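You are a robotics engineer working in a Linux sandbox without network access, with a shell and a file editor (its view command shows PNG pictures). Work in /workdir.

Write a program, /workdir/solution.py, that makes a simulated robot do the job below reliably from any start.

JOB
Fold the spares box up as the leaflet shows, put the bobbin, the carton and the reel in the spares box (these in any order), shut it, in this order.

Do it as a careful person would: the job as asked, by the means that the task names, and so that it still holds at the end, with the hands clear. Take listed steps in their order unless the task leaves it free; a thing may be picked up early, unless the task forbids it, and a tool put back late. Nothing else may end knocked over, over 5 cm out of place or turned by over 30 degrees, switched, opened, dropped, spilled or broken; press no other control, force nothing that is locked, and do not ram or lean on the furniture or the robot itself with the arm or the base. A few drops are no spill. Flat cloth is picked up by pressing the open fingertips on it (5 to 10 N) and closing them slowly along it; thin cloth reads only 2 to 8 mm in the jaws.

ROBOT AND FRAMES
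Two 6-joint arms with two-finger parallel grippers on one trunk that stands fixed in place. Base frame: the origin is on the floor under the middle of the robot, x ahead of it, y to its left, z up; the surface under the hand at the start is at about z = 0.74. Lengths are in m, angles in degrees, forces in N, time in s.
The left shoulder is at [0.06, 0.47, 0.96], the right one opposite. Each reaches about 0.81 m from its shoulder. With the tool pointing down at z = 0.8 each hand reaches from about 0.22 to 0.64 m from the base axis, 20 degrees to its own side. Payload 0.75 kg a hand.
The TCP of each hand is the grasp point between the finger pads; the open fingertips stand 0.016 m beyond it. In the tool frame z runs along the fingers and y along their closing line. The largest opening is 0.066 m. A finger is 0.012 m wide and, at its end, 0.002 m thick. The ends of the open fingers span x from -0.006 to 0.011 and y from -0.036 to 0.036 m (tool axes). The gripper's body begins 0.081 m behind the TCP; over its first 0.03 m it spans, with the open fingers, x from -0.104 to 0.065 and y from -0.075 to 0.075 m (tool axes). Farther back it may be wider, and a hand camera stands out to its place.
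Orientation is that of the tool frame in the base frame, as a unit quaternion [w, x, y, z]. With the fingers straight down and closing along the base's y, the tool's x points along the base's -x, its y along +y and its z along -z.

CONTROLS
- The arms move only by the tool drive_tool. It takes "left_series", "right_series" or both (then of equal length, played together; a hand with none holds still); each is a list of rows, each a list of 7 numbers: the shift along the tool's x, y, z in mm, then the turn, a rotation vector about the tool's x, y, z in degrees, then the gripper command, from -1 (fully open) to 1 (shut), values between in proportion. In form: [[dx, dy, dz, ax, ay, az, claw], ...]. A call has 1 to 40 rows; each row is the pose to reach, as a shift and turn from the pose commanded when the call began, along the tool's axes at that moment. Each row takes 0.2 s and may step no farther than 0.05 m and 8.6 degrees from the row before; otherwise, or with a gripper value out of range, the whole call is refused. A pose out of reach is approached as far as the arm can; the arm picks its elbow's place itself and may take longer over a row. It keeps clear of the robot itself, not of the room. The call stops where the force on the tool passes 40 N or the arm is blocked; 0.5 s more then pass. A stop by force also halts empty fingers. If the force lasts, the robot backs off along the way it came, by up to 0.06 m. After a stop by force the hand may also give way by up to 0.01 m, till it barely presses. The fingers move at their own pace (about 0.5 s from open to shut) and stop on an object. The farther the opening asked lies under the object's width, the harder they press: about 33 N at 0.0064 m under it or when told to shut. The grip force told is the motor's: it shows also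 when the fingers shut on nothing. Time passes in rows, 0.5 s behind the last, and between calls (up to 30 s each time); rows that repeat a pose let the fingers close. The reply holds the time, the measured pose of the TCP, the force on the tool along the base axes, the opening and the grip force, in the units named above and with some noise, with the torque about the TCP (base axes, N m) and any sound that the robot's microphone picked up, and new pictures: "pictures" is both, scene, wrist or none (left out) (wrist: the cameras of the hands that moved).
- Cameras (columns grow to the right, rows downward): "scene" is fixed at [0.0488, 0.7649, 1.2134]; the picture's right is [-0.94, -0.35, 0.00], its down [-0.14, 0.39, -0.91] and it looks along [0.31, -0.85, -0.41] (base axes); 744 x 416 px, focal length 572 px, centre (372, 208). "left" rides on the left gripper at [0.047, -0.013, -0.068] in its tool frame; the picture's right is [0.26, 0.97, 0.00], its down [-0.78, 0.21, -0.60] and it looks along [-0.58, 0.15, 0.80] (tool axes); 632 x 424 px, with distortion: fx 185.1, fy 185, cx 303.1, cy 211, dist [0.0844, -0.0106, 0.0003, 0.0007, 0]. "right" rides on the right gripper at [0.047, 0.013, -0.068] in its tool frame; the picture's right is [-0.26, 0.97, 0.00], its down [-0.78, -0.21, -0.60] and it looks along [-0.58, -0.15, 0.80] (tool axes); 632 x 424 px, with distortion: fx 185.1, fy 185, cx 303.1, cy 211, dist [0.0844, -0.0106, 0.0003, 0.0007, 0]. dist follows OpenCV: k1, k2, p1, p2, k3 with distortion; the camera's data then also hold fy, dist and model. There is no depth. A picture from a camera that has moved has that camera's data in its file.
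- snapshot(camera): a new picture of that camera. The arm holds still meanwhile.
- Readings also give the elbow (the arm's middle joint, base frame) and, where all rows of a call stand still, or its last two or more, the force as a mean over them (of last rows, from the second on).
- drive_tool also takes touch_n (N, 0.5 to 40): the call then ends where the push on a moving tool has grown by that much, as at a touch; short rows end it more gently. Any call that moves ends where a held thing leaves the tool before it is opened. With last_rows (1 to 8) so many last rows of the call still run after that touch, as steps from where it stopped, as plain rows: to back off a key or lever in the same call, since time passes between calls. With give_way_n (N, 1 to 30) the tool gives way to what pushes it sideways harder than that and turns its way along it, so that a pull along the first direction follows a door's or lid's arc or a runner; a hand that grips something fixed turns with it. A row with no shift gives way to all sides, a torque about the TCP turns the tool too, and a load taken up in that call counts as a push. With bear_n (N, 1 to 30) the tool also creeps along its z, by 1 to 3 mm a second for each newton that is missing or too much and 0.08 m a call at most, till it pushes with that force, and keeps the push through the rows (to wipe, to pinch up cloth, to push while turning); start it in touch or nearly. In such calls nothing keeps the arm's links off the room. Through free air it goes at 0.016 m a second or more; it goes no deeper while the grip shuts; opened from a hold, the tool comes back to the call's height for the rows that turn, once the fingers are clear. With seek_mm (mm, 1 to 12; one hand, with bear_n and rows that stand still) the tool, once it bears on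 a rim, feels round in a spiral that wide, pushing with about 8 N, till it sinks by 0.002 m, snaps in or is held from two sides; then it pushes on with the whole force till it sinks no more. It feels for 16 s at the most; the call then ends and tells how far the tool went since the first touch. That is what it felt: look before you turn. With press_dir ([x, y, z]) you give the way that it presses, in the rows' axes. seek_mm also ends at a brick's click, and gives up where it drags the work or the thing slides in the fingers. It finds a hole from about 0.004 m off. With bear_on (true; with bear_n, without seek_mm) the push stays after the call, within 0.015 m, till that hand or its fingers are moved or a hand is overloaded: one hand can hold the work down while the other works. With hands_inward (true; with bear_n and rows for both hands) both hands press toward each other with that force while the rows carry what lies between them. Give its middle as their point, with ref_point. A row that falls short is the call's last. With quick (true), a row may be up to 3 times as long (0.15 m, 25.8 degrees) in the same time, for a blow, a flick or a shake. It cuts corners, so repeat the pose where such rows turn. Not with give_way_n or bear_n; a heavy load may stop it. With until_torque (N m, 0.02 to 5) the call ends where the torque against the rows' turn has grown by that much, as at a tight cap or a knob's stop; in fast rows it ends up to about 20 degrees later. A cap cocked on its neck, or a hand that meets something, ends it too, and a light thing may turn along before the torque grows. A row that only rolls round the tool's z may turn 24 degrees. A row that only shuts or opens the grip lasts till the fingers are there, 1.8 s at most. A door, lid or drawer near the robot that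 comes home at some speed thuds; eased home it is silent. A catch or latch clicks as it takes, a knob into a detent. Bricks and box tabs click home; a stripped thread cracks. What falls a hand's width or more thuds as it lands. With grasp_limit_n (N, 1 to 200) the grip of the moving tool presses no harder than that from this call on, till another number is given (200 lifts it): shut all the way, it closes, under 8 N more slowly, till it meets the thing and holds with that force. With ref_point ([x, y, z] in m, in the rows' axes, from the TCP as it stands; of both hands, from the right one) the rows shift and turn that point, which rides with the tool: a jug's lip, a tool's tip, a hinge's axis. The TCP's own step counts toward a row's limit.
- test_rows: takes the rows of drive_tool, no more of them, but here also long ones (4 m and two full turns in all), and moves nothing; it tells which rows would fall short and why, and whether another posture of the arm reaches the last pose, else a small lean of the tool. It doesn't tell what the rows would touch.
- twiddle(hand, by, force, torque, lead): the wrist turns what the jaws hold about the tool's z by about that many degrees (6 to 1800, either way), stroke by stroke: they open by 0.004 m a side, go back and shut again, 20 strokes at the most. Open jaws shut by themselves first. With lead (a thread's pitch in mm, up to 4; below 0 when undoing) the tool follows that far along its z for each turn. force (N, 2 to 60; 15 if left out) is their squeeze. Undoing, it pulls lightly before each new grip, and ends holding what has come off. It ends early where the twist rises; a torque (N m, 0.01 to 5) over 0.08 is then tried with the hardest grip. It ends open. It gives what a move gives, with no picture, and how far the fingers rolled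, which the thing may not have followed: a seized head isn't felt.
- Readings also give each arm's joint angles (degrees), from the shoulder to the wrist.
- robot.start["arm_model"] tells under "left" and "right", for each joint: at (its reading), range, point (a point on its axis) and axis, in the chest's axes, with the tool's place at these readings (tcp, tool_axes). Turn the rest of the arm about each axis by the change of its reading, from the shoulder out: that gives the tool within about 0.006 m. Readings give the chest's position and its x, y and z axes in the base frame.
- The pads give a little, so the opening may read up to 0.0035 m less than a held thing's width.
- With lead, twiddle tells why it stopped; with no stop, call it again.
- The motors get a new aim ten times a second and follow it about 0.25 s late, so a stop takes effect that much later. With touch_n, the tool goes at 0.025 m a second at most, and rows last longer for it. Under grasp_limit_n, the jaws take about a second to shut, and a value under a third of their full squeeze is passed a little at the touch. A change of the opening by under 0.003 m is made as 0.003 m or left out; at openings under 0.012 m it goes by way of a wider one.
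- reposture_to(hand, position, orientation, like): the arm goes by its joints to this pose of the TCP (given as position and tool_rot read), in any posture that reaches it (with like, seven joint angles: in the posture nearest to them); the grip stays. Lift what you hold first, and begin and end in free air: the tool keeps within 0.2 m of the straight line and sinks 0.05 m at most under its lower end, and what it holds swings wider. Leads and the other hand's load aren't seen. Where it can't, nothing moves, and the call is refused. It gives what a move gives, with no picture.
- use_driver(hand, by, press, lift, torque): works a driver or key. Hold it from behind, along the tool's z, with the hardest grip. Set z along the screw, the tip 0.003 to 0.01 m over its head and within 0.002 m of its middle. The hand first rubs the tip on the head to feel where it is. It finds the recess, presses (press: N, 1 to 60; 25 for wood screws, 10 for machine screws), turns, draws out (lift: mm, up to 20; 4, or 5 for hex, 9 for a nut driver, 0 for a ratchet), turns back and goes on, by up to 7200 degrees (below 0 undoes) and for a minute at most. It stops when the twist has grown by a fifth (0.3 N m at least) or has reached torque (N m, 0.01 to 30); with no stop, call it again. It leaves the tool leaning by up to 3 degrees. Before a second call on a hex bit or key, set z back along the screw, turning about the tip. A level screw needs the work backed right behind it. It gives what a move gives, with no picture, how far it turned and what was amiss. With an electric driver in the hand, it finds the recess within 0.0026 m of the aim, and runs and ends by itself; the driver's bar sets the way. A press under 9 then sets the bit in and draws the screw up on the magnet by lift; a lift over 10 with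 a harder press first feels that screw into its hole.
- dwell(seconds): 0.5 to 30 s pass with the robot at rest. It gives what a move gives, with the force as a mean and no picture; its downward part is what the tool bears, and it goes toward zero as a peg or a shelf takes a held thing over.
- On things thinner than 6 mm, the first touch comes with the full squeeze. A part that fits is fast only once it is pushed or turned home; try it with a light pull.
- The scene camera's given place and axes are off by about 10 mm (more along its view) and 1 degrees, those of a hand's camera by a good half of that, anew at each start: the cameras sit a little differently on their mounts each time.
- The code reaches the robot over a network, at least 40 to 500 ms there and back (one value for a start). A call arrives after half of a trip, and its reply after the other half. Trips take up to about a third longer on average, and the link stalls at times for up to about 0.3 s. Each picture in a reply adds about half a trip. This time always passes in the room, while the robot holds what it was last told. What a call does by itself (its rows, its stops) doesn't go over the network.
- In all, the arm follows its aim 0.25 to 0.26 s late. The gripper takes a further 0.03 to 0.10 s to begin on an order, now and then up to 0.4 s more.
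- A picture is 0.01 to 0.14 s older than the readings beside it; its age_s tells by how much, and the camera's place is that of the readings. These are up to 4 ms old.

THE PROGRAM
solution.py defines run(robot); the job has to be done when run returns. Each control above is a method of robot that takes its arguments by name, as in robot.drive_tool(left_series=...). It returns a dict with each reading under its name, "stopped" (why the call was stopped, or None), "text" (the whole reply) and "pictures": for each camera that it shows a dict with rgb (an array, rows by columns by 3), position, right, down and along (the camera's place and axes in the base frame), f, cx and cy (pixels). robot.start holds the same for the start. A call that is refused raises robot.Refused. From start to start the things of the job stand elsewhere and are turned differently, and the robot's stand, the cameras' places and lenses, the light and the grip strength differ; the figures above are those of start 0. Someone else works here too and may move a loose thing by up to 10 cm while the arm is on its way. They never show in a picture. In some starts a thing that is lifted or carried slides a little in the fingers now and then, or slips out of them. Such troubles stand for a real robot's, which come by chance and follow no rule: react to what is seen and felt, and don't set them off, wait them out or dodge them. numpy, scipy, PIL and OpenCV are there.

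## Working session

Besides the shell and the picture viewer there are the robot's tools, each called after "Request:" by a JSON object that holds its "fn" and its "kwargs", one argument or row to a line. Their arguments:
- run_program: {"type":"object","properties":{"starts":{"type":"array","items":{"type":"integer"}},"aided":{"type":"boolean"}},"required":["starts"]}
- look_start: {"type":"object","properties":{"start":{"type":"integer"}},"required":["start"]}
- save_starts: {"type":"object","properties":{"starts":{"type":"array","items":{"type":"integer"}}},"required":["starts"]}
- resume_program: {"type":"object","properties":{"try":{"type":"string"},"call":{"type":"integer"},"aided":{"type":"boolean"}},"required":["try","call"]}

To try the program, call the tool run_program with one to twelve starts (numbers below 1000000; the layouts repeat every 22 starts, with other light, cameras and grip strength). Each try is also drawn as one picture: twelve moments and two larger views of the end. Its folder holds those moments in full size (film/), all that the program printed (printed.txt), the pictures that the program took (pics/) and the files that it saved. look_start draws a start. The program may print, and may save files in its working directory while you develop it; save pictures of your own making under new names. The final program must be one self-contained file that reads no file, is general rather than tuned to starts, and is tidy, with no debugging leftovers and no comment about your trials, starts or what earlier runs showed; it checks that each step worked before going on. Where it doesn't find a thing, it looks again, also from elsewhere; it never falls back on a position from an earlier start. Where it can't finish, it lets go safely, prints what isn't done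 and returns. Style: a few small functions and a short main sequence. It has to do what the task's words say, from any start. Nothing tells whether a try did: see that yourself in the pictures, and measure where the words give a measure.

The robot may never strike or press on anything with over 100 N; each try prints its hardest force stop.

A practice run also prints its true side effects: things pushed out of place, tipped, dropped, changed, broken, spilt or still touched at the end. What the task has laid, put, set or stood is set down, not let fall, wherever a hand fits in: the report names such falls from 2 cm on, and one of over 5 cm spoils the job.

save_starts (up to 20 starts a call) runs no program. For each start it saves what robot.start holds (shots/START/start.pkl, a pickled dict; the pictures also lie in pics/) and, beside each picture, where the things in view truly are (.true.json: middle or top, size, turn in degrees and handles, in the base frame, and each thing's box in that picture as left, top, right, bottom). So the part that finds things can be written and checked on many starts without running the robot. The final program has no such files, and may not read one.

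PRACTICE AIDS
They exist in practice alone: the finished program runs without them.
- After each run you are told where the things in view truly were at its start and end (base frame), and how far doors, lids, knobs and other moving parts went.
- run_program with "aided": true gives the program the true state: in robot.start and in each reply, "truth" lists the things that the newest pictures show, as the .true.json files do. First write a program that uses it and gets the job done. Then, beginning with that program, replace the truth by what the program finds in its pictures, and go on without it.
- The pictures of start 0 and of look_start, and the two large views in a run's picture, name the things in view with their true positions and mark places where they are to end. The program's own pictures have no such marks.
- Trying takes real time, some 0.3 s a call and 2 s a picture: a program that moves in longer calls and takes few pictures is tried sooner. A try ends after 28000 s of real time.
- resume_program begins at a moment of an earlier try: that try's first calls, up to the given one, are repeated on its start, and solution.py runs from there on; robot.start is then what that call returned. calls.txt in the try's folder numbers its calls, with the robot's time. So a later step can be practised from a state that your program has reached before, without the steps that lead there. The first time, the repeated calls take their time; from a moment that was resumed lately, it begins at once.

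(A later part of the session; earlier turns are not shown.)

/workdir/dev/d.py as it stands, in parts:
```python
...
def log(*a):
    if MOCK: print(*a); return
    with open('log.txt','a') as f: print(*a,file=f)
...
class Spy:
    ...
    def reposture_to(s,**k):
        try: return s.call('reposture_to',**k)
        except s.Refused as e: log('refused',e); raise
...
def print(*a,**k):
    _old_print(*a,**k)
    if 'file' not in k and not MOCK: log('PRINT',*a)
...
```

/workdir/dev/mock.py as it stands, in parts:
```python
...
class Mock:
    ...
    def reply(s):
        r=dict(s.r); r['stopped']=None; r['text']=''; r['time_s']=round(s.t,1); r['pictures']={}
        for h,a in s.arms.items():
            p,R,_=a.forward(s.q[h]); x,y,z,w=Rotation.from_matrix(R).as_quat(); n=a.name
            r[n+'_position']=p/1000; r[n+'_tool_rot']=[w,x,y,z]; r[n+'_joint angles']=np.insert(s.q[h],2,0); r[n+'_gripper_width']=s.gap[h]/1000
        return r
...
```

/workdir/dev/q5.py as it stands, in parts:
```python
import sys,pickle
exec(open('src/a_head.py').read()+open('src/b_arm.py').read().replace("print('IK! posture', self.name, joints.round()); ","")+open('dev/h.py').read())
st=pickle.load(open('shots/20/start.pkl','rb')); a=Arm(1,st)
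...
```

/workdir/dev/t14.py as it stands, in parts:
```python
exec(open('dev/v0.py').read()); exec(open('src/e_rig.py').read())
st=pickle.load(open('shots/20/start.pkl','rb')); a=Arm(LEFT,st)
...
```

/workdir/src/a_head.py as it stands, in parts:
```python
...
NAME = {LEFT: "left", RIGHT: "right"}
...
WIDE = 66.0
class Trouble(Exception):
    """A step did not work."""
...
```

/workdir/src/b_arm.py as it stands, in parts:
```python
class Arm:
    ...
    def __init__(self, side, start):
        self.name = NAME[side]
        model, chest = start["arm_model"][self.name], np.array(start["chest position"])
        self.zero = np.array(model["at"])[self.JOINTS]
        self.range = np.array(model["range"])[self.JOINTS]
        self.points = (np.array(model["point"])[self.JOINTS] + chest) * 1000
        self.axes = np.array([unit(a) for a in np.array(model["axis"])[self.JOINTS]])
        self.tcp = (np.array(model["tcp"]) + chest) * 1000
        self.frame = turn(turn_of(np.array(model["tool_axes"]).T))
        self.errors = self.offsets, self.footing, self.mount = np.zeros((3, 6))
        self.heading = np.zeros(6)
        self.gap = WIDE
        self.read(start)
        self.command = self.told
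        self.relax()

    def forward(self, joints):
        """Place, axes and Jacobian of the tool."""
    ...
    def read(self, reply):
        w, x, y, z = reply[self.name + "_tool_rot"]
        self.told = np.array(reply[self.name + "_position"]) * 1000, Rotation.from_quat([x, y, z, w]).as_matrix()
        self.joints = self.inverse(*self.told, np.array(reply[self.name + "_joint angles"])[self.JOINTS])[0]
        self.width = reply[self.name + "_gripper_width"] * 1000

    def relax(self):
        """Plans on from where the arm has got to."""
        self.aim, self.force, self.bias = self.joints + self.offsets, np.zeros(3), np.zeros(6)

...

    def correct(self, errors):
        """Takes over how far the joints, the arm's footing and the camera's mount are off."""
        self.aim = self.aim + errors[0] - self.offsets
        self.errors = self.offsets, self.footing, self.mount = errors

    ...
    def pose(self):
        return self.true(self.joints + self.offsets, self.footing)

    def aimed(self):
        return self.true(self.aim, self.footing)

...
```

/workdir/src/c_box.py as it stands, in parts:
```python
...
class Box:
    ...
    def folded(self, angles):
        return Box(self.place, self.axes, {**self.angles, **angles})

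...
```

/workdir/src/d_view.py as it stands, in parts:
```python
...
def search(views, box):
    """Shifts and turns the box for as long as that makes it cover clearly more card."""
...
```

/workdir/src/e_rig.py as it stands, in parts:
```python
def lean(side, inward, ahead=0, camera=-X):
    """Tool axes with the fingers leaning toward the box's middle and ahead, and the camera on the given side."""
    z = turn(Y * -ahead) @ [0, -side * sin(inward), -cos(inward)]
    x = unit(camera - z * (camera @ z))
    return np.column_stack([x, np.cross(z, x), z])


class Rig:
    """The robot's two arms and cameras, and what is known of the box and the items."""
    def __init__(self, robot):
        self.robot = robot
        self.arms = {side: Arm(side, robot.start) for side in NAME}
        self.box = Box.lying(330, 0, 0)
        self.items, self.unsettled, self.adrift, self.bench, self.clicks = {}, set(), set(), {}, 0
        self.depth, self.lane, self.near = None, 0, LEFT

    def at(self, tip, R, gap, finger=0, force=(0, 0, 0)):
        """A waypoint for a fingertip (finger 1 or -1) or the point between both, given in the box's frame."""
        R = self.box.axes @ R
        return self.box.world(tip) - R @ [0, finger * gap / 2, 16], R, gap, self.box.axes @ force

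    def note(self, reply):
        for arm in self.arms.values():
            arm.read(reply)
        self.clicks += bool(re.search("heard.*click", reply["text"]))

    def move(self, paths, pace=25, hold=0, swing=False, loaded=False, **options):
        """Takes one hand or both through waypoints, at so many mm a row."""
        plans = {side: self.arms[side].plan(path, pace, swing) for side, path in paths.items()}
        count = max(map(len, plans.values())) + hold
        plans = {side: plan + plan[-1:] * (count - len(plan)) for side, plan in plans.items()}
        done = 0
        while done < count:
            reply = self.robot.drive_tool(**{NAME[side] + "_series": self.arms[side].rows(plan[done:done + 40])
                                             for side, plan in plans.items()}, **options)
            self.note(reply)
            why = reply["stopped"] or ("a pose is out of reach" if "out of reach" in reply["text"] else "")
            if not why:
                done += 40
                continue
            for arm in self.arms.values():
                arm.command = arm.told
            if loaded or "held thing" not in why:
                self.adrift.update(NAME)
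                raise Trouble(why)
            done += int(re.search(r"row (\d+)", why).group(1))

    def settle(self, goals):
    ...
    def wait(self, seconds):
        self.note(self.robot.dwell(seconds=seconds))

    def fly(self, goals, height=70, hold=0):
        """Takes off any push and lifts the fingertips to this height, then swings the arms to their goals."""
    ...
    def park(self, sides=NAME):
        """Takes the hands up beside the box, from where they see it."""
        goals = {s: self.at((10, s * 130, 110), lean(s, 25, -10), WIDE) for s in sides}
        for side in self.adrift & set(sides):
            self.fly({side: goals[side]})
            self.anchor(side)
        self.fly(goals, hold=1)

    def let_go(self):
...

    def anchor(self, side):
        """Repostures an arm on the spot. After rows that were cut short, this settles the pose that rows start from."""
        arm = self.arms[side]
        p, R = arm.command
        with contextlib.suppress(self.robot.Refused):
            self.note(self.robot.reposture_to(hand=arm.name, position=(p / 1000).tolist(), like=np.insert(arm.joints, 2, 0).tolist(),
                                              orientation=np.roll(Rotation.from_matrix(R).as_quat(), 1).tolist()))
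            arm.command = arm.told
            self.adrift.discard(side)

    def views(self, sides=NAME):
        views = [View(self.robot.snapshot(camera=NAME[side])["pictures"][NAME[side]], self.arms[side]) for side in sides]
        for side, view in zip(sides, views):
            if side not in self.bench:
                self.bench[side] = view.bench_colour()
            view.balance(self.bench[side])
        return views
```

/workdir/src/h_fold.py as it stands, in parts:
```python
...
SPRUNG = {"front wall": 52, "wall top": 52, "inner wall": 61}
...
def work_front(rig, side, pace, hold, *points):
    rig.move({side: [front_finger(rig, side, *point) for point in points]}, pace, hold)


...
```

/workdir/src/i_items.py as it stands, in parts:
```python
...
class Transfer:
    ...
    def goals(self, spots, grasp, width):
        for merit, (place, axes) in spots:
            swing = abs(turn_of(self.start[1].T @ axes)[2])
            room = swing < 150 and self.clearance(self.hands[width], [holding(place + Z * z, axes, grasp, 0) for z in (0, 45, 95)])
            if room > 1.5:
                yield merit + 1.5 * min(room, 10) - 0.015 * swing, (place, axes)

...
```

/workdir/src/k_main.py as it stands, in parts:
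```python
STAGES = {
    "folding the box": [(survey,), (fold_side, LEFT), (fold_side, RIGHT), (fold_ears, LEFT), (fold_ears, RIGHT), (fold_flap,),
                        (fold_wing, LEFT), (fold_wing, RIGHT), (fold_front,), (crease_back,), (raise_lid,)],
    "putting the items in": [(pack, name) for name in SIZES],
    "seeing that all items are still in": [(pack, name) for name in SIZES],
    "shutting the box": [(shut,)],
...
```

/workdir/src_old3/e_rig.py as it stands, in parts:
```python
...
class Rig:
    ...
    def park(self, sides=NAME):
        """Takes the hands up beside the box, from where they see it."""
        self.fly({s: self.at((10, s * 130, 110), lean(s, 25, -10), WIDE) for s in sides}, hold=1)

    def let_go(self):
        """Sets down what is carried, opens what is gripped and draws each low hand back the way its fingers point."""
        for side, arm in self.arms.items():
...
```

```bash
cd /workdir && python3 - <<'P'
import re,glob,numpy as np
E=[]
for f in sorted(glob.glob('runs/04[5-8]_*/log.txt')):
    L=open(f,errors='ignore').read().split('\n')
    e=[]
    for a,b in zip(L,L[1:]):
        if 'fly<park' in a and 'fly<park' not in b:
            for m in re.findall(r'([lr]):e\[([-\d ]+)\]',a): e.append([int(x) for x in m[1].split()])
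    e=np.array(e)
    if len(e): n=np.linalg.norm(e,axis=1); print(f[5:17],len(e),e.mean(0).round(1),e.std(0).round(1),'max',np.sort(n)[-3:].round(1))
P
```

```text
046_start21/ 4 [-0.5  0.   1.8] [1.1 1.2 1.8] max [2.4 3.  4.5]
047_start1/l 39 [0.  0.2 0.8] [1.2 1.3 1.9] max [4.1 4.2 4.5]
047_start11/ 14 [ 0.1  0.5 -1.9] [0.8 0.8 2.8] max [6.  6.1 6.1]
047_start13/ 37 [ 0.1 -0.7  0.1] [2.  1.4 1.6] max [4.6 5.  5.7]
047_start16/ 45 [-0.7  0.5 -0.2] [1.4 1.4 1.7] max [4.6 5.1 5.2]
047_start3/l 45 [0.2 0.4 0.2] [1.3 1.3 1.5] max [4.4 4.7 5.1]
047_start9/l 43 [0.2 0.6 0.5] [1.  1.3 1.2] max [3.7 3.7 4.4]
048_start25/ 37 [ 0.4  0.9 -0.6] [0.9 1.2 1.6] max [3.6 4.2 5.7]
048_start28/ 45 [ 0.4 -0.1  0.4] [1.5 1.5 2.1] max [4.6 5.2 5.5]
048_start30/ 38 [-0.8 -0.  -4.2] [1.9 1.9 5.4] max [14.  15.9 18.3]
048_start33/ 37 [-0.1 -0.2  0.7] [1.5 1.1 1.1] max [3.5 3.6 3.7]
048_start37/ 37 [-0.2 -0.3  0.7] [1.2 1.5 1.2] max [4.1 4.1 4.2]
048_start39/ 37 [-0.2 -0.4  0.2] [1.3 1.3 1.5] max [3.6 4.1 5.1]
048_start40/ 33 [-0.2  0.2  0.8] [0.9 0.8 1.1] max [2.8 4.1 4.6]
048_start41/ 37 [-0.3 -0.1  0.5] [1.1 0.9 1.5] max [3.3 4.6 4.6]
```

```bash
cd /workdir && cat > dev/e21.py <<'P'
def run(robot):
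    rig=Rig(robot)
    def show(tag):
        log(tag,' '.join(f"{a.name[0]}: told-cmd{(a.told[0]-a.command[0]).round(1)} e{(a.pose()[0]-a.aimed()[0]).round(1)}" for a in rig.arms.values()))
    def tour(tag):
        rig.fly({s: rig.at((40, s * 170, 150), lean(s, 10, 0), WIDE) for s in NAME}, hold=1); show(tag+' away')
        rig.park(); show(tag+' park')
    def rep(side,p,R):
        arm=rig.arms[side]
        r=rig.robot.reposture_to(hand=arm.name, position=(p / 1000).tolist(), like=np.insert(arm.joints, 2, 0).tolist(), orientation=np.roll(Rotation.from_matrix(R).as_quat(), 1).tolist())
        log(r['text'][:0]); rig.note(r)
    rig.park(); tour('0')
    for s in NAME:
        rep(s,*rig.arms[s].command); show('rep')
    tour('1')
    rig.wait(1); show('wait')
    for s in NAME:
        rep(s,*rig.arms[s].told); show('rep told')
    old={s:rig.arms[s].command for s in NAME}
    tour('2')
P
./b dev/d.py dev/e21.py
```

```text
(no output)
```

Request:
{"fn": "run_program", "kwargs": {
  "starts": [0]
}}

```text
start 0: the program ran to its end; ended at 16 s after 12 calls; force stops 0; side effects: none; picture: runs/054_start0/film.png
truly, at the start (base frame, m): spares box middle [0.295, 0.066, 0.741], turned -120.0 degrees; bobbin middle [0.475, 0.286, 0.749], turned 149.0 degrees; spares box inside top [0.297, 0.065, 0.743], turned -120.0 degrees; carton middle [0.437, 0.208, 0.748], turned -83.0 degrees; reel middle [0.265, -0.218, 0.749], turned 119.0 degrees; spares box right lid wing middle [0.404, -0.099, 0.741], turned to 0.0 degrees (shut 90.0, open 0.0); spares box right back ear middle [0.323, -0.064, 0.741], turned to 0.0 degrees (shut 90.0, open 0.0); spares box lid middle [0.446, -0.02, 0.741], turned to -0.0 degrees (shut 90.0, open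 0.0); spares box lid flap middle [0.515, -0.06, 0.741], turned to 0.0 degrees (shut 90.0, open 0.0); spares box back wall middle [0.373, 0.022, 0.741], turned to -0.0 degrees (shut 90.0, open 0.0); spares box left side middle [0.345, 0.152, 0.741], turned to -0.0 degrees (shut 90.0, open 0.0); spares box left front ear middle [0.265, 0.197, 0.741], turned to -0.0 degrees (shut 90.0, open 0.0); spares box right side middle [0.246, -0.02, 0.741], turned to -0.0 degrees (shut 90.0, open 0.0); spares box left lid wing middle [0.492, 0.055, 0.741], turned to 0.0 degrees (shut 90.0, open 0.0); spares box left back ear middle [0.421, 0.108, 0.741], turned to 0.0 degrees (shut 90.0, open 0.0); spares box front wall middle [0.218, 0.11, 0.741], turned to -0.0 degrees (shut 90.0, open 0.0)
truly, at the end (base frame, m): spares box middle [0.295, 0.066, 0.741], turned -120.0 degrees; bobbin middle [0.475, 0.286, 0.749], turned 149.0 degrees; spares box inside top [0.297, 0.065, 0.743], turned -120.0 degrees; carton middle [0.437, 0.208, 0.748], turned -83.0 degrees; reel middle [0.265, -0.218, 0.749], turned 119.0 degrees; spares box left side middle [0.345, 0.152, 0.741], turned to -0.0 degrees (shut 90.0, open 0.0); spares box right back ear middle [0.323, -0.064, 0.741], turned to 0.0 degrees (shut 90.0, open 0.0); spares box right lid wing middle [0.404, -0.099, 0.741], turned to 0.0 degrees (shut 90.0, open 0.0); spares box left back ear middle [0.421, 0.108, 0.741], turned to 0.0 degrees (shut 90.0, open 0.0); spares box left front ear middle [0.265, 0.197, 0.741], turned to -0.0 degrees (shut 90.0, open 0.0); spares box front wall middle [0.218, 0.11, 0.741], turned to -0.0 degrees (shut 90.0, open 0.0); spares box back wall middle [0.373, 0.022, 0.741], turned to -0.0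 degrees (shut 90.0, open 0.0); spares box wall top middle [0.195, 0.123, 0.741], turned to -0.0 degrees (shut 90.0, open 0.0); spares box right side middle [0.246, -0.02, 0.741], turned to -0.0 degrees (shut 90.0, open 0.0); spares box lid middle [0.446, -0.02, 0.741], turned to -0.0 degrees (shut 90.0, open 0.0); spares box inner wall middle [0.173, 0.136, 0.741], turned to 0.0 degrees (shut 90.0, open 0.0)
truly, parts that move: spares box right lid wing turns from 90 (shut) to 0 (open) degrees: 0 at the start, 0 to 0 on the way, 0 at the end; spares box right back ear turns from 90 (shut) to 0 (open) degrees: 0 at the start, 0 to 0 on the way, 0 at the end; spares box lid turns from 90 (shut) to 0 (open) degrees: -0 at the start, -0 to -0 on the way, -0 at the end; spares box lid flap turns from 90 (shut) to 0 (open) degrees: 0 at the start, 0 to 0 on the way, 0 at the end; spares box back wall turns from 90 (shut) to 0 (open) degrees: -0 at the start, -0 to -0 on the way, -0 at the end; spares box left side turns from 90 (shut) to 0 (open) degrees: -0 at the start, -0 to -0 on the way, -0 at the end; spares box left front ear turns from 90 (shut) to 0 (open) degrees: -0 at the start, -0 to -0 on the way, -0 at the end; spares box right side turns from 90 (shut) to 0 (open) degrees: -0 at the start, -0 to -0 on the way, -0 at the end
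```

```bash
cd /workdir && cut -c1-190 runs/054_start0/log.txt | head -40
```

```text
1 t2 fly<park l:e[-1 0 -1]F[1 -1 2]w66.0 r:e[1 0 2]F[6 4 -2]w66.0  
2 t3 fly<tour l:e[1 0 0]F[0 1 -3]w66.0 r:e[2 1 3]F[-1 0 -4]w66.0  
0 away l: told-cmd[ -2.    3.  -12.6] e[0.7 0.1 0.2] r: told-cmd[-0.9 -2.3 -9.4] e[1.7 0.6 3.4]
3 t5 fly<park l:e[1 1 -1]F[1 -2 2]w66.0 r:e[0 -1 1]F[2 1 2]w66.0  
0 park l: told-cmd[ 2.  -1.8  6.4] e[ 0.9  0.7 -0.7] r: told-cmd[0.9 1.6 7.6] e[-0.2 -0.9  0.5]

4 t6 rep  
rep l: told-cmd[-0.3 -0.4 -0.9] e[-1.4  2.1 -8. ] r: told-cmd[0.8 1.5 7.3] e[-0.3 -1.   0.2]

5 t7 rep  
rep l: told-cmd[-0.7 -0.1 -1.4] e[-1.8  2.4 -8.5] r: told-cmd[-1.2 -0.6 -2. ] e[-2.3 -3.1 -9.1]
6 t8 fly<tour l:e[-1 2 -8]F[0 0 -5]w66.0 r:e[-1 -1 -7]F[0 0 -4]w66.0  
1 away l: told-cmd[ -3.9   4.9 -20.6] e[-1.2  2.  -7.8] r: told-cmd[ -3.3  -3.9 -19.8] e[-0.7 -1.  -7. ]
7 t10 fly<park l:e[-3 3 -9]F[1 -1 3]w66.0 r:e[-2 -3 -9]F[2 1 2]w66.0  
1 park l: told-cmd[-2.2  0.3 -1.8] e[-3.3  2.8 -8.9] r: told-cmd[-1.1 -0.8 -2.1] e[-2.2 -3.3 -9.2]
8 t11 wait  
wait l: told-cmd[-2.3  0.4 -2.9] e[ -3.4   2.9 -10. ] r: told-cmd[-1.7 -1.2 -3.1] e[ -2.8  -3.7 -10.2]

9 t12 rep  
rep told l: told-cmd[-2.5  0.8 -4.4] e[ -3.6   3.3 -11.5] r: told-cmd[-1.7 -1.3 -3.3] e[ -2.8  -3.8 -10.4]

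10 t13 rep  
rep told l: told-cmd[-2.7  1.  -4.6] e[ -3.8   3.5 -11.7] r: told-cmd[-2.  -1.5 -5.1] e[ -3.1  -4.  -12.2]
11 t14 fly<tour l:e[-3 2 -10]F[0 0 -4]w66.0 r:e[-2 -3 -10]F[0 0 -4]w66.0  
2 away l: told-cmd[ -5.6   5.  -22.4] e[-2.9  2.1 -9.6] r: told-cmd[ -4.5  -5.4 -23.1] e[ -1.9  -2.5 -10.3]
12 t16 fly<park l:e[-4 3 -12]F[1 -1 3]w66.0 r:e[-4 -5 -12]F[1 0 3]w66.0  
2 park l: told-cmd[-3.1  0.5 -4.8] e[ -4.2   3.  -11.9] r: told-cmd[-2.6 -2.2 -4.7] e[ -3.7  -4.7 -11.8]
```

```bash
cd /workdir && python3 - <<'P'
def sub(f,a,b):
    s=open(f).read(); assert s.count(a)==1,(f,a,s.count(a)); open(f,'w').write(s.replace(a,b))
s=open('src/e_rig.py').read()
i=s.index('    def anchor(self, side):'); j=s.index('    def views(self')
open('src/e_rig.py','w').write(s[:i]+s[j:])
sub('src/e_rig.py','''        goals = {s: self.at((10, s * 130, 110), lean(s, 25, -10), WIDE) for s in sides}
        for side in self.adrift & set(sides):
            self.fly({side: goals[side]})
            self.anchor(side)
        self.fly(goals, hold=1)
''','''        self.fly({s: self.at((10, s * 130, 110), lean(s, 25, -10), WIDE) for s in sides}, hold=1)
        for side in sides:
            self.arms[side].anchor()
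''')
sub('src/e_rig.py','''            why = reply["stopped"] or ("a pose is out of reach" if "out of reach" in reply["text"] else "")
            if not why:
                done += 40
                continue
            for arm in self.arms.values():
                arm.command = arm.told
            if loaded or "held thing" not in why:
                self.adrift.update(NAME)
                raise Trouble(why)
            done += int(re.search(r"row (\\d+)", why).group(1))
''','''            why = reply["stopped"]
            short = [arm for arm in self.arms.values() if arm.name + " hand out of reach" in reply["text"]]
            for arm in self.arms.values() if why else short:
                arm.command, arm.adrift = arm.told, not why
            if short or why and (loaded or "held thing" not in why):
                raise Trouble(why or "a pose is out of reach")
            done += int(re.search(r"row (\\d+)", why).group(1)) if why else 40
''')
sub('src/e_rig.py','''        self.items, self.unsettled, self.adrift, self.bench, self.clicks = {}, set(), set(), {}, 0
''','''        self.items, self.unsettled, self.bench, self.clicks = {}, set(), {}, 0
''')
sub('src/b_arm.py','''        self.command = self.told
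        self.relax()
''','''        self.command, self.adrift = self.told, False
        self.relax()
''')
sub('src/b_arm.py','''    def correct(self, errors):''','''    def anchor(self):
        """After a row has fallen short, reckons the commanded pose from where the arm rests in free air."""
        if self.adrift:
            self.command, self.adrift = self.forward(self.joints + self.LAG * self.heading - self.SAG)[:2], False

    def correct(self, errors):''')
P
grep -a -h "out of reach" runs/*/log.txt | cut -c1-150 | sort | uniq -c | sort -rn | head; sed -n 20,45p src/e_rig.py
```

```text
     12 PRINT Went wrong: fold_front: a pose is out of reach
      2     left hand out of reach, approached as far as the arm can: row 8 (row 8: the arm would meet the robot's body; short by 0.01 m and 0.0 degrees)
      2     left hand out of reach, approached as far as the arm can: row 4 (row 4: the arm would meet the robot's body; short by 0.01 m and 0.0 degrees)
      2     left hand out of reach, approached as far as the arm can: row 4 (row 4: the arm would meet the robot's body; short by 0.008 m and 0.0 degrees)
      2     left hand out of reach, approached as far as the arm can: row 3 (row 3: the arm would meet the robot's body; short by 0.01 m and 0.0 degrees)
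      2     left hand out of reach, approached as far as the arm can: row 1 (row 1: the arm would meet the robot's body; short by 0.008 m and 1.0 degrees)
      1 PRINT Not done: folding the box, putting the items in, shutting the box (fold_front: a pose is out of reach)
      1 PRINT Not done: folding the box, putting the items in, seeing that all items are still in, shutting the box (fold_front: a pose is out of reach)
      1     left hand out of reach, approached as far as the arm can: row 8 (row 8: the arm would meet the robot's body; short by 0.006 m and 0.0 degrees)
      1     left hand out of reach, approached as far as the arm can: row 5 (row 5: the arm would meet the robot's body; short by 0.008 m and 0.0 degrees)
        R = self.box.axes @ R
        return self.box.world(tip) - R @ [0, finger * gap / 2, 16], R, gap, self.box.axes @ force

    def note(self, reply):
        for arm in self.arms.values():
            arm.read(reply)
        self.clicks += bool(re.search("heard.*click", reply["text"]))

    def move(self, paths, pace=25, hold=0, swing=False, loaded=False, **options):
        """Takes one hand or both through waypoints, at so many mm a row."""
        plans = {side: self.arms[side].plan(path, pace, swing) for side, path in paths.items()}
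        count = max(map(len, plans.values())) + hold
        plans = {side: plan + plan[-1:] * (count - len(plan)) for side, plan in plans.items()}
        done = 0
        while done < count:
            reply = self.robot.drive_tool(**{NAME[side] + "_series": self.arms[side].rows(plan[done:done + 40])
                                             for side, plan in plans.items()}, **options)
            self.note(reply)
            why = reply["stopped"]
            short = [arm for arm in self.arms.values() if arm.name + " hand out of reach" in reply["text"]]
            for arm in self.arms.values() if why else short:
                arm.command, arm.adrift = arm.told, not why
            if short or why and (loaded or "held thing" not in why):
                raise Trouble(why or "a pose is out of reach")
            done += int(re.search(r"row (\d+)", why).group(1)) if why else 40
```

```bash
cd /workdir && cat > dev/e20.py <<'P'
RESUME=['048_start30','048_start39']
_lf=lock_front; _n=[0]
def lock_front(rig, side):
    _n[0]+=1
    rig.views()
    if _n[0]>1: return _lf(rig,side)
    work_front(rig, side, 8, 1, (-27, 46, 46, 20, 3))
    work_front(rig, side, 8, 1, (-27, 36, 45, 15, 4))
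    rig.box=rig.box.folded(SPRUNG)
    work_front(rig, side, 25, 0, (-27, 50, 60, 15), (-27, 110, 60, 10))
    rig.wait(20)
    rig.views()
def crease_back(rig): raise SystemExit
STAGES['folding the box'][9]=(crease_back,)
_run=run
def run(robot):
    try: _run(robot)
    except SystemExit: pass
P
./b dev/d.py dev/e20.py
```

```text
(no output)
```

Request:
{"fn": "resume_program", "kwargs": {
  "try": "048_start39",
  "call": 232,
  "aided": true
}}

```text
start 39: the program ran to its end; ended at 583 s after 52 calls; force stops 0; side effects: none; picture: runs/055_start39/film.png
truly, at the start (base frame, m): spares box middle [0.317, -0.06, 0.741], turned -95.0 degrees; bobbin middle [0.404, 0.136, 0.749], turned 82.0 degrees; spares box inside top [0.319, -0.06, 0.743], turned -95.0 degrees; carton middle [0.544, 0.082, 0.748], turned 99.0 degrees; reel middle [0.48, -0.226, 0.749], turned 0.0 degrees; spares box left side middle [0.326, 0.039, 0.741], turned to -0.0 degrees (shut 90.0, open 0.0); spares box left back ear middle [0.415, 0.031, 0.741], turned to 0.0 degrees (shut 90.0, open 0.0); spares box left front ear middle [0.235, 0.048, 0.741], turned to -0.0 degrees (shut 90.0, open 0.0); spares box right back ear middle [0.396, -0.166, 0.741], turned to 0.0 degrees (shut 90.0, open 0.0); spares box right side middle [0.308, -0.158, 0.741], turned to -0.0 degrees (shut 90.0, open 0.0); spares box back wall middle [0.406, -0.068, 0.741], turned to -0.0 degrees (shut 90.0, open 0.0); spares box right lid wing middle [0.484, -0.165, 0.741], turned to 0.0 degrees (shut 90.0, open 0.0); spares box left lid wing middle [0.501, 0.012, 0.741], turned to 0.0 degrees (shut 90.0, open 0.0); spares box front wall middle [0.228, -0.051, 0.741], turned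 to -0.0 degrees (shut 90.0, open 0.0); spares box right front ear middle [0.216, -0.15, 0.741], turned to -0.0 degrees (shut 90.0, open 0.0); spares box wall top middle [0.202, -0.049, 0.741], turned to -0.0 degrees (shut 90.0, open 0.0)
truly, at the end (base frame, m): spares box middle [0.369, -0.035, 0.742], turned -90.0 degrees; bobbin middle [0.404, 0.136, 0.749], turned 82.0 degrees; spares box inside top [0.371, -0.035, 0.743], turned -90.0 degrees; carton middle [0.493, 0.146, 0.748], turned 178.0 degrees; reel middle [0.48, -0.226, 0.749], turned 0.0 degrees; spares box right side middle [0.369, -0.112, 0.764], turned to 89.0 degrees (shut 90.0, open 0.0); spares box left side middle [0.369, 0.041, 0.764], turned to 89.4 degrees (shut 90.0, open 0.0); spares box right back ear middle [0.431, -0.087, 0.764], turned to 92.0 degrees (shut 90.0, open 0.0); spares box left back ear middle [0.432, 0.016, 0.764], turned to 91.7 degrees (shut 90.0, open 0.0); spares box left front ear middle [0.306, 0.013, 0.764], turned to 89.6 degrees (shut 90.0, open 0.0); spares box wall top middle [0.305, -0.035, 0.787], turned to 86.8 degrees (shut 90.0, open 0.0); spares box inner wall middle [0.309, -0.035, 0.765], turned to 92.3 degrees (shut 90.0, open 0.0); spares box front wall middle [0.302, -0.035, 0.764], turned to 89.3 degrees (shut 90.0, open 0.0); spares box back wall middle [0.458, -0.036, 0.742], turned to -0.1 degrees (shut 90.0, open 0.0); spares box left lid wing middle [0.545, 0.033, 0.758], turned to 99.4 degrees (shut 90.0, open 0.0); spares box right lid wing middle [0.545, -0.105, 0.758], turned to 100.4 degrees (shut 90.0, open 0.0)
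truly, parts that move: spares box left side turns from 90 (shut) to 0 (open) degrees: -0 at the start, -0 to 92 on the way, 89.4 at the end; spares box left back ear turns from 90 (shut) to 0 (open) degrees: 0 at the start, 0 to 91.8 on the way, 91.7 at the end; spares box left front ear turns from 90 (shut) to 0 (open) degrees: -0 at the start, -0 to 92.3 on the way, 89.6 at the end; spares box right back ear turns from 90 (shut) to 0 (open) degrees: 0 at the start, 0 to 92.2 on the way, 92 at the end; spares box right side turns from 90 (shut) to 0 (open) degrees: -0 at the start, -0 to 91.8 on the way, 89 at the end; spares box back wall turns from 90 (shut) to 0 (open) degrees: -0 at the start, -0.8 to 4.1 on the way, -0.1 at the end; spares box right lid wing turns from 90 (shut) to 0 (open) degrees: 0 at the start, 0 to 100.6 on the way, 100.4 at the end; spares box left lid wing turns from 90 (shut) to 0 (open) degrees: 0 at the start, 0 to 99.5 on the way, 99.4 at the end
```

```bash
cd /workdir && cut -c1-170 runs/055_start39/log.txt | grep -av "see \[" | tail -42
```

```text
236 t474 grip_walls<fold_front l:e[2 -1 0]F[-5 8 1]w2.1 r:e[2 0 1]F[-5 -7 2]w2.1 LS=90 RS=90 
237 t477 carry<fold_front l:e[3 -1 -1]F[-7 8 2]w2.1 r:e[3 -1 1]F[-6 -5 2]w2.1 box[3 -1 0]  
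238 t480 rock<fold_front l:e[0 0 3]F[2 -1 2]w2.1 r:e[1 1 2]F[0 1 4]w2.1 box[-26 0 1] tilt48 RFE=87 FW=43 
239 t481 wait<rock box[-26 0 1] tilt48  
240 t484 rock<fold_front l:e[4 0 4]F[-8 10 5]w2.1 r:e[4 0 6]F[-8 -9 8]w2.1 box[2 0 0] tilt4 BW=4 FW=20 
241 t486 release_walls<fold_front r:e[2 -1 -4]F[0 0 -4]w32.5 box[2 -1 0] tilt4 RS=80 
242 t487 fold_front l:e[4 -2 3]F[0 0 8]w2.1 box[3 -2 0] tilt3  
243 t491 fly<raise_front r:e[3 0 0]F[3 4 -4]w65.9 box[3 -2 0] tilt1 BW=1 
244 t493 raise_front<fold_front r:e[3 1 1]F[-3 -4 3]w65.9 box[3 -2 0]  
245 t496 raise_front<fold_front r:e[1 -2 -1]F[-4 -3 -2]w65.9 box[4 -2 0] tilt5 FW=80 LFE=89 
246 t499 raise_front<fold_front r:e[2 0 1]F[-1 0 -4]w65.9 box[3 -1 -1] LFE=85 FW=39 
247 t500 fly<roll_front r:e[3 -1 1]F[-1 1 -4]w65.9 box[3 -1 -1]  
248 t504 fly<roll_front r:e[3 0 1]F[-2 -5 1]w0.0 box[3 -1 -1]  
249 t508 work_front<roll_front r:e[0 0 2]F[-4 -4 3]w39.9 box[6 0 0] FW=81 LFE=89 
250 t510 work_front<roll_front r:e[4 2 5]F[-5 -6 6]w56.2 box[7 0 1] RFE=98 FW=91 RS=84 LFE=92 
253 t512 work_front<lock_front r:e[1 2 2]F[-4 -4 5]w46.2 box[7 0 1] WT=78 IW=14 RS=87 
254 t514 work_front<lock_front r:e[2 1 1]F[-3 -4 5]w46.4 box[7 0 1] RFE=94 WT=95 RS=90 
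255 t515 work_front<lock_front r:e[2 1 -1]F[-1 1 -5]w60.4 box[7 0 1] IW=3 RFE=85 WT=48 LFE=87 FW=51 RS=80 
256 t536 wait<lock_front box[7 0 1]  
259 t538 fly<catch_front r:e[2 0 -1]F[0 0 -5]w60.4 box[7 0 1]  
260 t540 fly<catch_front r:e[2 -1 -2]F[3 6 -1]w0.0 box[7 0 1]  
261 t544 work_front<catch_front r:e[3 0 1]F[-2 -3 -1]w0.0 box[7 0 1]  
262 t546 work_front<catch_front r:e[1 2 3]F[-5 -4 4]w53.8 box[7 0 1] RFE=104 WT=70 IW=7 FW=91 RS=84 LFE=90 
265 t549 work_front<lock_front r:e[3 2 1]F[-3 -2 4]w46.0 box[7 0 1] WT=83 RS=88 
266 t550 work_front<lock_front r:e[5 2 6]F[-3 -4 8]w42.2 box[7 0 1] RFE=97 WT=91 IW=28 RS=92 
267 t552 work_front<lock_front r:e[6 0 2]F[-2 -4 3]w30.2 box[6 -1 0] RFE=91 IW=54 WT=98 
268 t553 work_front<lock_front r:e[1 0 3]F[-9 -10 8]w23.9 box[6 -1 0] IW=59 
269 t555 work_front<lock_front r:e[2 0 2]F[-1 -2 10]w21.7 box[6 0 0] IW=68 WT=92 RS=89 
270 t557 work_front<lock_front r:e[1 0 2]F[-1 0 5]w16.0 box[6 0 0] IW=93 WT=76 
271 t559 work_front<lock_front r:e[0 0 1]F[-3 -2 0]w12.3 box[7 0 1] IW=101 stopped in row 3 (right hand): the held thing left the tool; the commanded pose is now the meas
272 t560 work_front<lock_front r:e[-1 0 -1]F[4 4 -2]w11.2 box[6 0 0] WT=79 
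273 t562 work_front<lock_front r:e[0 -1 -2]F[0 0 -4]w15.2 box[6 0 0]  
274 t564 work_front<lock_front r:e[-1 -2 -1]F[5 6 0]w9.7 box[5 -1 0]  
275 t566 work_front<lock_front r:e[-1 1 4]F[0 1 5]w9.7 box[6 0 0] IW=97 WT=84 
    heard: click, click
276 t568 work_front<lock_front r:e[-1 1 0]F[1 0 -4]w29.6 box[6 0 0]  
277 t571 fly<lock_front r:e[2 3 5]F[-2 -3 1]w0.0 box[6 0 0]  
278 t574 lock_front<lock_front r:e[2 -3 -2]F[-2 -1 16]w0.0 box[6 0 0] IW=93 
279 t576 fly<park r:e[4 -1 -3]F[0 1 -4]w0.0 box[6 0 0] WT=87 
280 t577 fly<park r:e[-1 1 -1]F[5 4 -4]w65.9 box[6 0 0]  
281 t579 release_walls<fold_front l:e[0 0 -3]F[0 0 -3]w31.5 box[6 0 0]  
282 t581 fly<park l:e[-1 0 1]F[6 -5 -2]w65.9 r:e[-2 0 0]F[4 2 -3]w65.9 box[6 0 0]  
```

```bash
cd /workdir && ./b dev/d.py
```

```text
(no output)
```

Request:
{"fn": "run_program", "kwargs": {
  "starts": [44,46,48,49,51,54,56,58,64,65],
  "aided": true
}}

```text
start 44: the program ran to its end; ended at 612 s after 350 calls; force stops 0; side effects: none; picture: runs/056_start44/film.png
truly, at the start (base frame, m): spares box middle [0.295, 0.066, 0.741], turned -120.0 degrees; bobbin middle [0.475, 0.286, 0.749], turned 149.0 degrees; spares box inside top [0.297, 0.065, 0.743], turned -120.0 degrees; carton middle [0.437, 0.208, 0.748], turned -83.0 degrees; reel middle [0.265, -0.218, 0.749], turned 119.0 degrees; spares box right back ear middle [0.323, -0.064, 0.741], turned to 0.0 degrees (shut 90.0, open 0.0); spares box back wall middle [0.373, 0.022, 0.741], turned to -0.0 degrees (shut 90.0, open 0.0); spares box left side middle [0.345, 0.152, 0.741], turned to -0.0 degrees (shut 90.0, open 0.0); spares box right lid wing middle [0.404, -0.099, 0.741], turned to 0.0 degrees (shut 90.0, open 0.0);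 spares box lid middle [0.446, -0.02, 0.741], turned to -0.0 degrees (shut 90.0, open 0.0); spares box left front ear middle [0.265, 0.197, 0.741], turned to -0.0 degrees (shut 90.0, open 0.0); spares box right side middle [0.246, -0.02, 0.741], turned to -0.0 degrees (shut 90.0, open 0.0); spares box left back ear middle [0.421, 0.108, 0.741], turned to 0.0 degrees (shut 90.0, open 0.0); spares box left lid wing middle [0.492, 0.055, 0.741], turned to 0.0 degrees (shut 90.0, open 0.0); spares box lid flap middle [0.515, -0.06, 0.741], turned to 0.0 degrees (shut 90.0, open 0.0); spares box front wall middle [0.218, 0.11, 0.741], turned to -0.0 degrees (shut 90.0, open 0.0)
truly, at the end (base frame, m): spares box middle [0.365, 0.031, 0.741], turned -89.0 degrees; bobbin middle [0.333, 0.058, 0.752], turned 92.0 degrees; spares box inside top [0.367, 0.031, 0.743], turned -89.0 degrees; carton middle [0.384, 0.054, 0.751], turned 1.0 degrees; reel middle [0.365, 0.004, 0.752], turned 120.0 degrees; spares box right side middle [0.366, -0.046, 0.764], turned to 89.4 degrees (shut 90.0, open 0.0); spares box left side middle [0.364, 0.108, 0.764], turned to 89.6 degrees (shut 90.0, open 0.0); spares box left lid wing middle [0.472, 0.103, 0.84], turned to 97.0 degrees (shut 90.0, open 0.0); spares box right lid wing middle [0.475, -0.036, 0.84], turned to 99.7 degrees (shut 90.0, open 0.0); spares box right back ear middle [0.429, -0.019, 0.764], turned to 91.3 degrees (shut 90.0, open 0.0); spares box left back ear middle [0.427, 0.083, 0.764], turned to 90.6 degrees (shut 90.0, open 0.0); spares box wall top middle [0.302, 0.03, 0.787], turned to 84.1 degrees (shut 90.0, open 0.0); spares box lid middle [0.488, 0.033, 0.831], turned to 18.0 degrees (shut 90.0, open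 0.0); spares box inner wall middle [0.305, 0.03, 0.765], turned to 94.9 degrees (shut 90.0, open 0.0); spares box back wall middle [0.447, 0.033, 0.758], turned to 47.5 degrees (shut 90.0, open 0.0); spares box front wall middle [0.298, 0.03, 0.764], turned to 89.4 degrees (shut 90.0, open 0.0)
truly, parts that move: spares box right back ear turns from 90 (shut) to 0 (open) degrees: 0 at the start, -5.4 to 154.8 on the way, 91.3 at the end; spares box back wall turns from 90 (shut) to 0 (open) degrees: -0 at the start, -1.1 to 90.7 on the way, 47.5 at the end; spares box left side turns from 90 (shut) to 0 (open) degrees: -0 at the start, -0.1 to 136.8 on the way, 89.6 at the end; spares box right lid wing turns from 90 (shut) to 0 (open) degrees: 0 at the start, 0 to 172 on the way, 99.7 at the end; spares box lid turns from 90 (shut) to 0 (open) degrees: -0 at the start, -0.5 to 36.5 on the way, 18 at the end; spares box left front ear turns from 90 (shut) to 0 (open) degrees: -0 at the start, -4.8 to 153.2 on the way, 89.6 at the end; spares box right side turns from 90 (shut) to 0 (open) degrees: -0 at the start, -0.1 to 137.1 on the way, 89.4 at the end; spares box left back ear turns from 90 (shut) to 0 (open) degrees: 0 at the start, -4.7 to 152.6 on the way, 90.6 at the end
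Went wrong: pack bobbin: the bobbin does not lie well in the box
Went wrong: pack bobbin: there is no clear way for the bobbin
Went wrong: pack bobbin: there is no clear way for the bobbin
Went wrong: pack bobbin: there is no clear way for the bobbin
Went wrong: pack bobbin: there is no clear way for the bobbin
Went wrong: pack bobbin: there is no clear way for the bobbin
Went wrong: pack bobbin: there is no clear way for the bobbin
Went wrong: pack bobbin: there is no clear way for the bobbin
Went wrong: pack bobbin: there is no clear way for the bobbin
Went wrong: pack bobbin: there is no clear way for the bobbin
Went wrong: pack bobbin: there is no clear way for the bobbin
Went wrong: pack bobbin: there is no clear way for the bobbin
Went wrong: pack bobbin: there is no clear way for the bobbin
Went wrong: pack bobbin: there is no clear way for the bobbin
Went wrong: pack bobbin: there is no clear way for the bobbin
Not done: seeing that all items are still in, shutting the box (pack bobbin: there is no clear way for the bobbin)

start 46: the program ran to its end; ended at 639 s after 338 calls; force stops 0; side effects: none; picture: runs/056_start46/film.png
truly, at the start (base frame, m): spares box middle [0.36, 0.013, 0.741], turned -89.0 degrees; bobbin middle [0.309, 0.202, 0.749], turned 137.0 degrees; spares box inside top [0.362, 0.013, 0.743], turned -89.0 degrees; carton middle [0.403, 0.21, 0.748], turned 58.0 degrees; reel middle [0.351, -0.172, 0.749], turned -29.0 degrees; spares box left side middle [0.358, 0.112, 0.741], turned to -0.0 degrees (shut 90.0, open 0.0); spares box left front ear middle [0.266, 0.109, 0.741], turned to -0.0 degrees (shut 90.0, open 0.0); spares box left back ear middle [0.446, 0.114, 0.741], turned to 0.0 degrees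 (shut 90.0, open 0.0); spares box right front ear middle [0.271, -0.089, 0.741], turned to -0.0 degrees (shut 90.0, open 0.0); spares box front wall middle [0.271, 0.01, 0.741], turned to -0.0 degrees (shut 90.0, open 0.0); spares box right side middle [0.362, -0.087, 0.741], turned to -0.0 degrees (shut 90.0, open 0.0); spares box wall top middle [0.245, 0.01, 0.741], turned to -0.0 degrees (shut 90.0, open 0.0); spares box inner wall middle [0.219, 0.009, 0.741], turned to 0.0 degrees (shut 90.0, open 0.0); spares box back wall middle [0.449, 0.015, 0.741], turned to -0.0 degrees (shut 90.0, open 0.0); spares box left lid wing middle [0.534, 0.105, 0.741], turned to 0.0 degrees (shut 90.0, open 0.0); spares box right back ear middle [0.451, -0.084, 0.741], turned to 0.0 degrees (shut 90.0, open 0.0)
truly, at the end (base frame, m): spares box inside top [0.367, 0.028, 0.743], turned -87.0 degrees; spares box left side middle [0.361, 0.104, 0.764], turned to 89.5 degrees (shut 90.0, open 0.0); spares box right side middle [0.368, -0.049, 0.764], turned to 90.3 degrees (shut 90.0, open 0.0); spares box left lid wing middle [0.366, 0.097, 0.767], turned to 99.7 degrees (shut 90.0, open 0.0); spares box right lid wing middle [0.372, -0.041, 0.767], turned to 99.8 degrees (shut 90.0, open 0.0); spares box lid middle [0.371, 0.028, 0.783], turned to 94.0 degrees (shut 90.0, open 0.0); spares box wall top middle [0.301, 0.025, 0.787], turned to 84.9 degrees (shut 90.0, open 0.0); spares box back wall middle [0.432, 0.031, 0.764], turned to 89.1 degrees (shut 90.0, open 0.0); spares box inner wall middle [0.305, 0.025, 0.765], turned to 94.3 degrees (shut 90.0, open 0.0); spares box lid flap middle [0.309, 0.025, 0.762], turned to 85.8 degrees (shut 90.0, open 0.0); spares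 box front wall middle [0.298, 0.024, 0.764], turned to 89.4 degrees (shut 90.0, open 0.0); box leaflet middle [0.726, 0.064, 0.873], turned -90.0 degrees
truly, parts that move: spares box left side turns from 90 (shut) to 0 (open) degrees: -0 at the start, -0 to 138.1 on the way, 89.5 at the end; spares box left front ear turns from 90 (shut) to 0 (open) degrees: -0 at the start, -7.6 to 156 on the way, 89.6 at the end; spares box left back ear turns from 90 (shut) to 0 (open) degrees: 0 at the start, -7.6 to 152.9 on the way, 89.5 at the end; spares box right front ear turns from 90 (shut) to 0 (open) degrees: -0 at the start, -5.3 to 155.5 on the way, 89.6 at the end; spares box front wall turns from 90 (shut) to 0 (open) degrees: -0 at the start, -0 to 90.7 on the way, 89.4 at the end; spares box right side turns from 90 (shut) to 0 (open) degrees: -0 at the start, -0 to 137 on the way, 90.3 at the end; spares box wall top turns from 90 (shut) to 0 (open) degrees: -0 at the start, -0 to 98.4 on the way, 84.9 at the end; spares box inner wall turns from 90 (shut) to 0 (open) degrees: 0 at the start, 0 to 109.9 on the way, 94.3 at the end
The box is folded, filled and shut.

start 48: the program ran to its end; ended at 724 s after 385 calls; force stops 0; side effects: none; picture: runs/056_start48/film.png
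truly, at the start (base frame, m): spares box middle [0.265, -0.068, 0.741], turned -94.0 degrees; bobbin middle [0.509, 0.07, 0.749], turned -84.0 degrees; spares box inside top [0.267, -0.068, 0.743], turned -94.0 degrees; carton middle [0.423, 0.13, 0.748], turned 151.0 degrees; reel middle [0.365, -0.248, 0.749], turned -153.0 degrees; spares box left back ear middle [0.36, 0.025, 0.741], turned to 0.0 degrees (shut 90.0, open 0.0); spares box left side middle [0.272, 0.031, 0.741], turned to -0.0 degrees (shut 90.0, open 0.0); spares box right lid wing middle [0.436, -0.168, 0.741], turned to 0.0 degrees (shut 90.0, open 0.0); spares box right back ear middle [0.348, -0.172, 0.741], turned to 0.0 degrees (shut 90.0, open 0.0); spares box left lid wing middle [0.447, 0.01, 0.741], turned to 0.0 degrees (shut 90.0, open 0.0); spares box left front ear middle [0.18, 0.037, 0.741], turned to -0.0 degrees (shut 90.0, open 0.0); spares box right side middle [0.259, -0.167, 0.741], turned to -0.0 degrees (shut 90.0, open 0.0); spares box lid middle [0.438, -0.079, 0.741], turned to -0.0 degrees (shut 90.0, open 0.0); spares box back wall middle [0.355, -0.074, 0.741], turned to -0.0 degrees (shut 90.0, open 0.0); spares box lid flap middle [0.518, -0.084, 0.741], turned to 0.0 degrees (shut 90.0, open 0.0); spares box front wall middle [0.176, -0.062, 0.741], turned to -0.0 degrees (shut 90.0, open 0.0)
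truly, at the end (base frame, m): spares box inside top [0.362, -0.041, 0.743], turned -93.0 degrees; spares box left side middle [0.364, 0.036, 0.764], turned to 89.5 degrees (shut 90.0, open 0.0); spares box right side middle [0.357, -0.117, 0.764], turned to 89.5 degrees (shut 90.0, open 0.0); spares box left lid wing middle [0.367, 0.029, 0.767], turned to 98.7 degrees (shut 90.0, open 0.0); spares box right lid wing middle [0.361, -0.11, 0.767], turned to 100.0 degrees (shut 90.0, open 0.0); spares box lid middle [0.366, -0.041, 0.783], turned to 93.5 degrees (shut 90.0, open 0.0); spares box wall top middle [0.297, -0.037, 0.787], turned to 87.7 degrees (shut 90.0, open 0.0); spares box back wall middle [0.427, -0.044, 0.764], turned to 89.5 degrees (shut 90.0, open 0.0); spares box inner wall middle [0.301, -0.038, 0.765], turned to 91.4 degrees (shut 90.0, open 0.0); spares box lid flap middle [0.305, -0.038, 0.762], turned to 86.5 degrees (shut 90.0, open 0.0); spares box front wall middle [0.294, -0.037, 0.764], turned to 89.3 degrees (shut 90.0, open 0.0); box leaflet middle [0.724, -0.143, 0.873], turned -92.0 degrees
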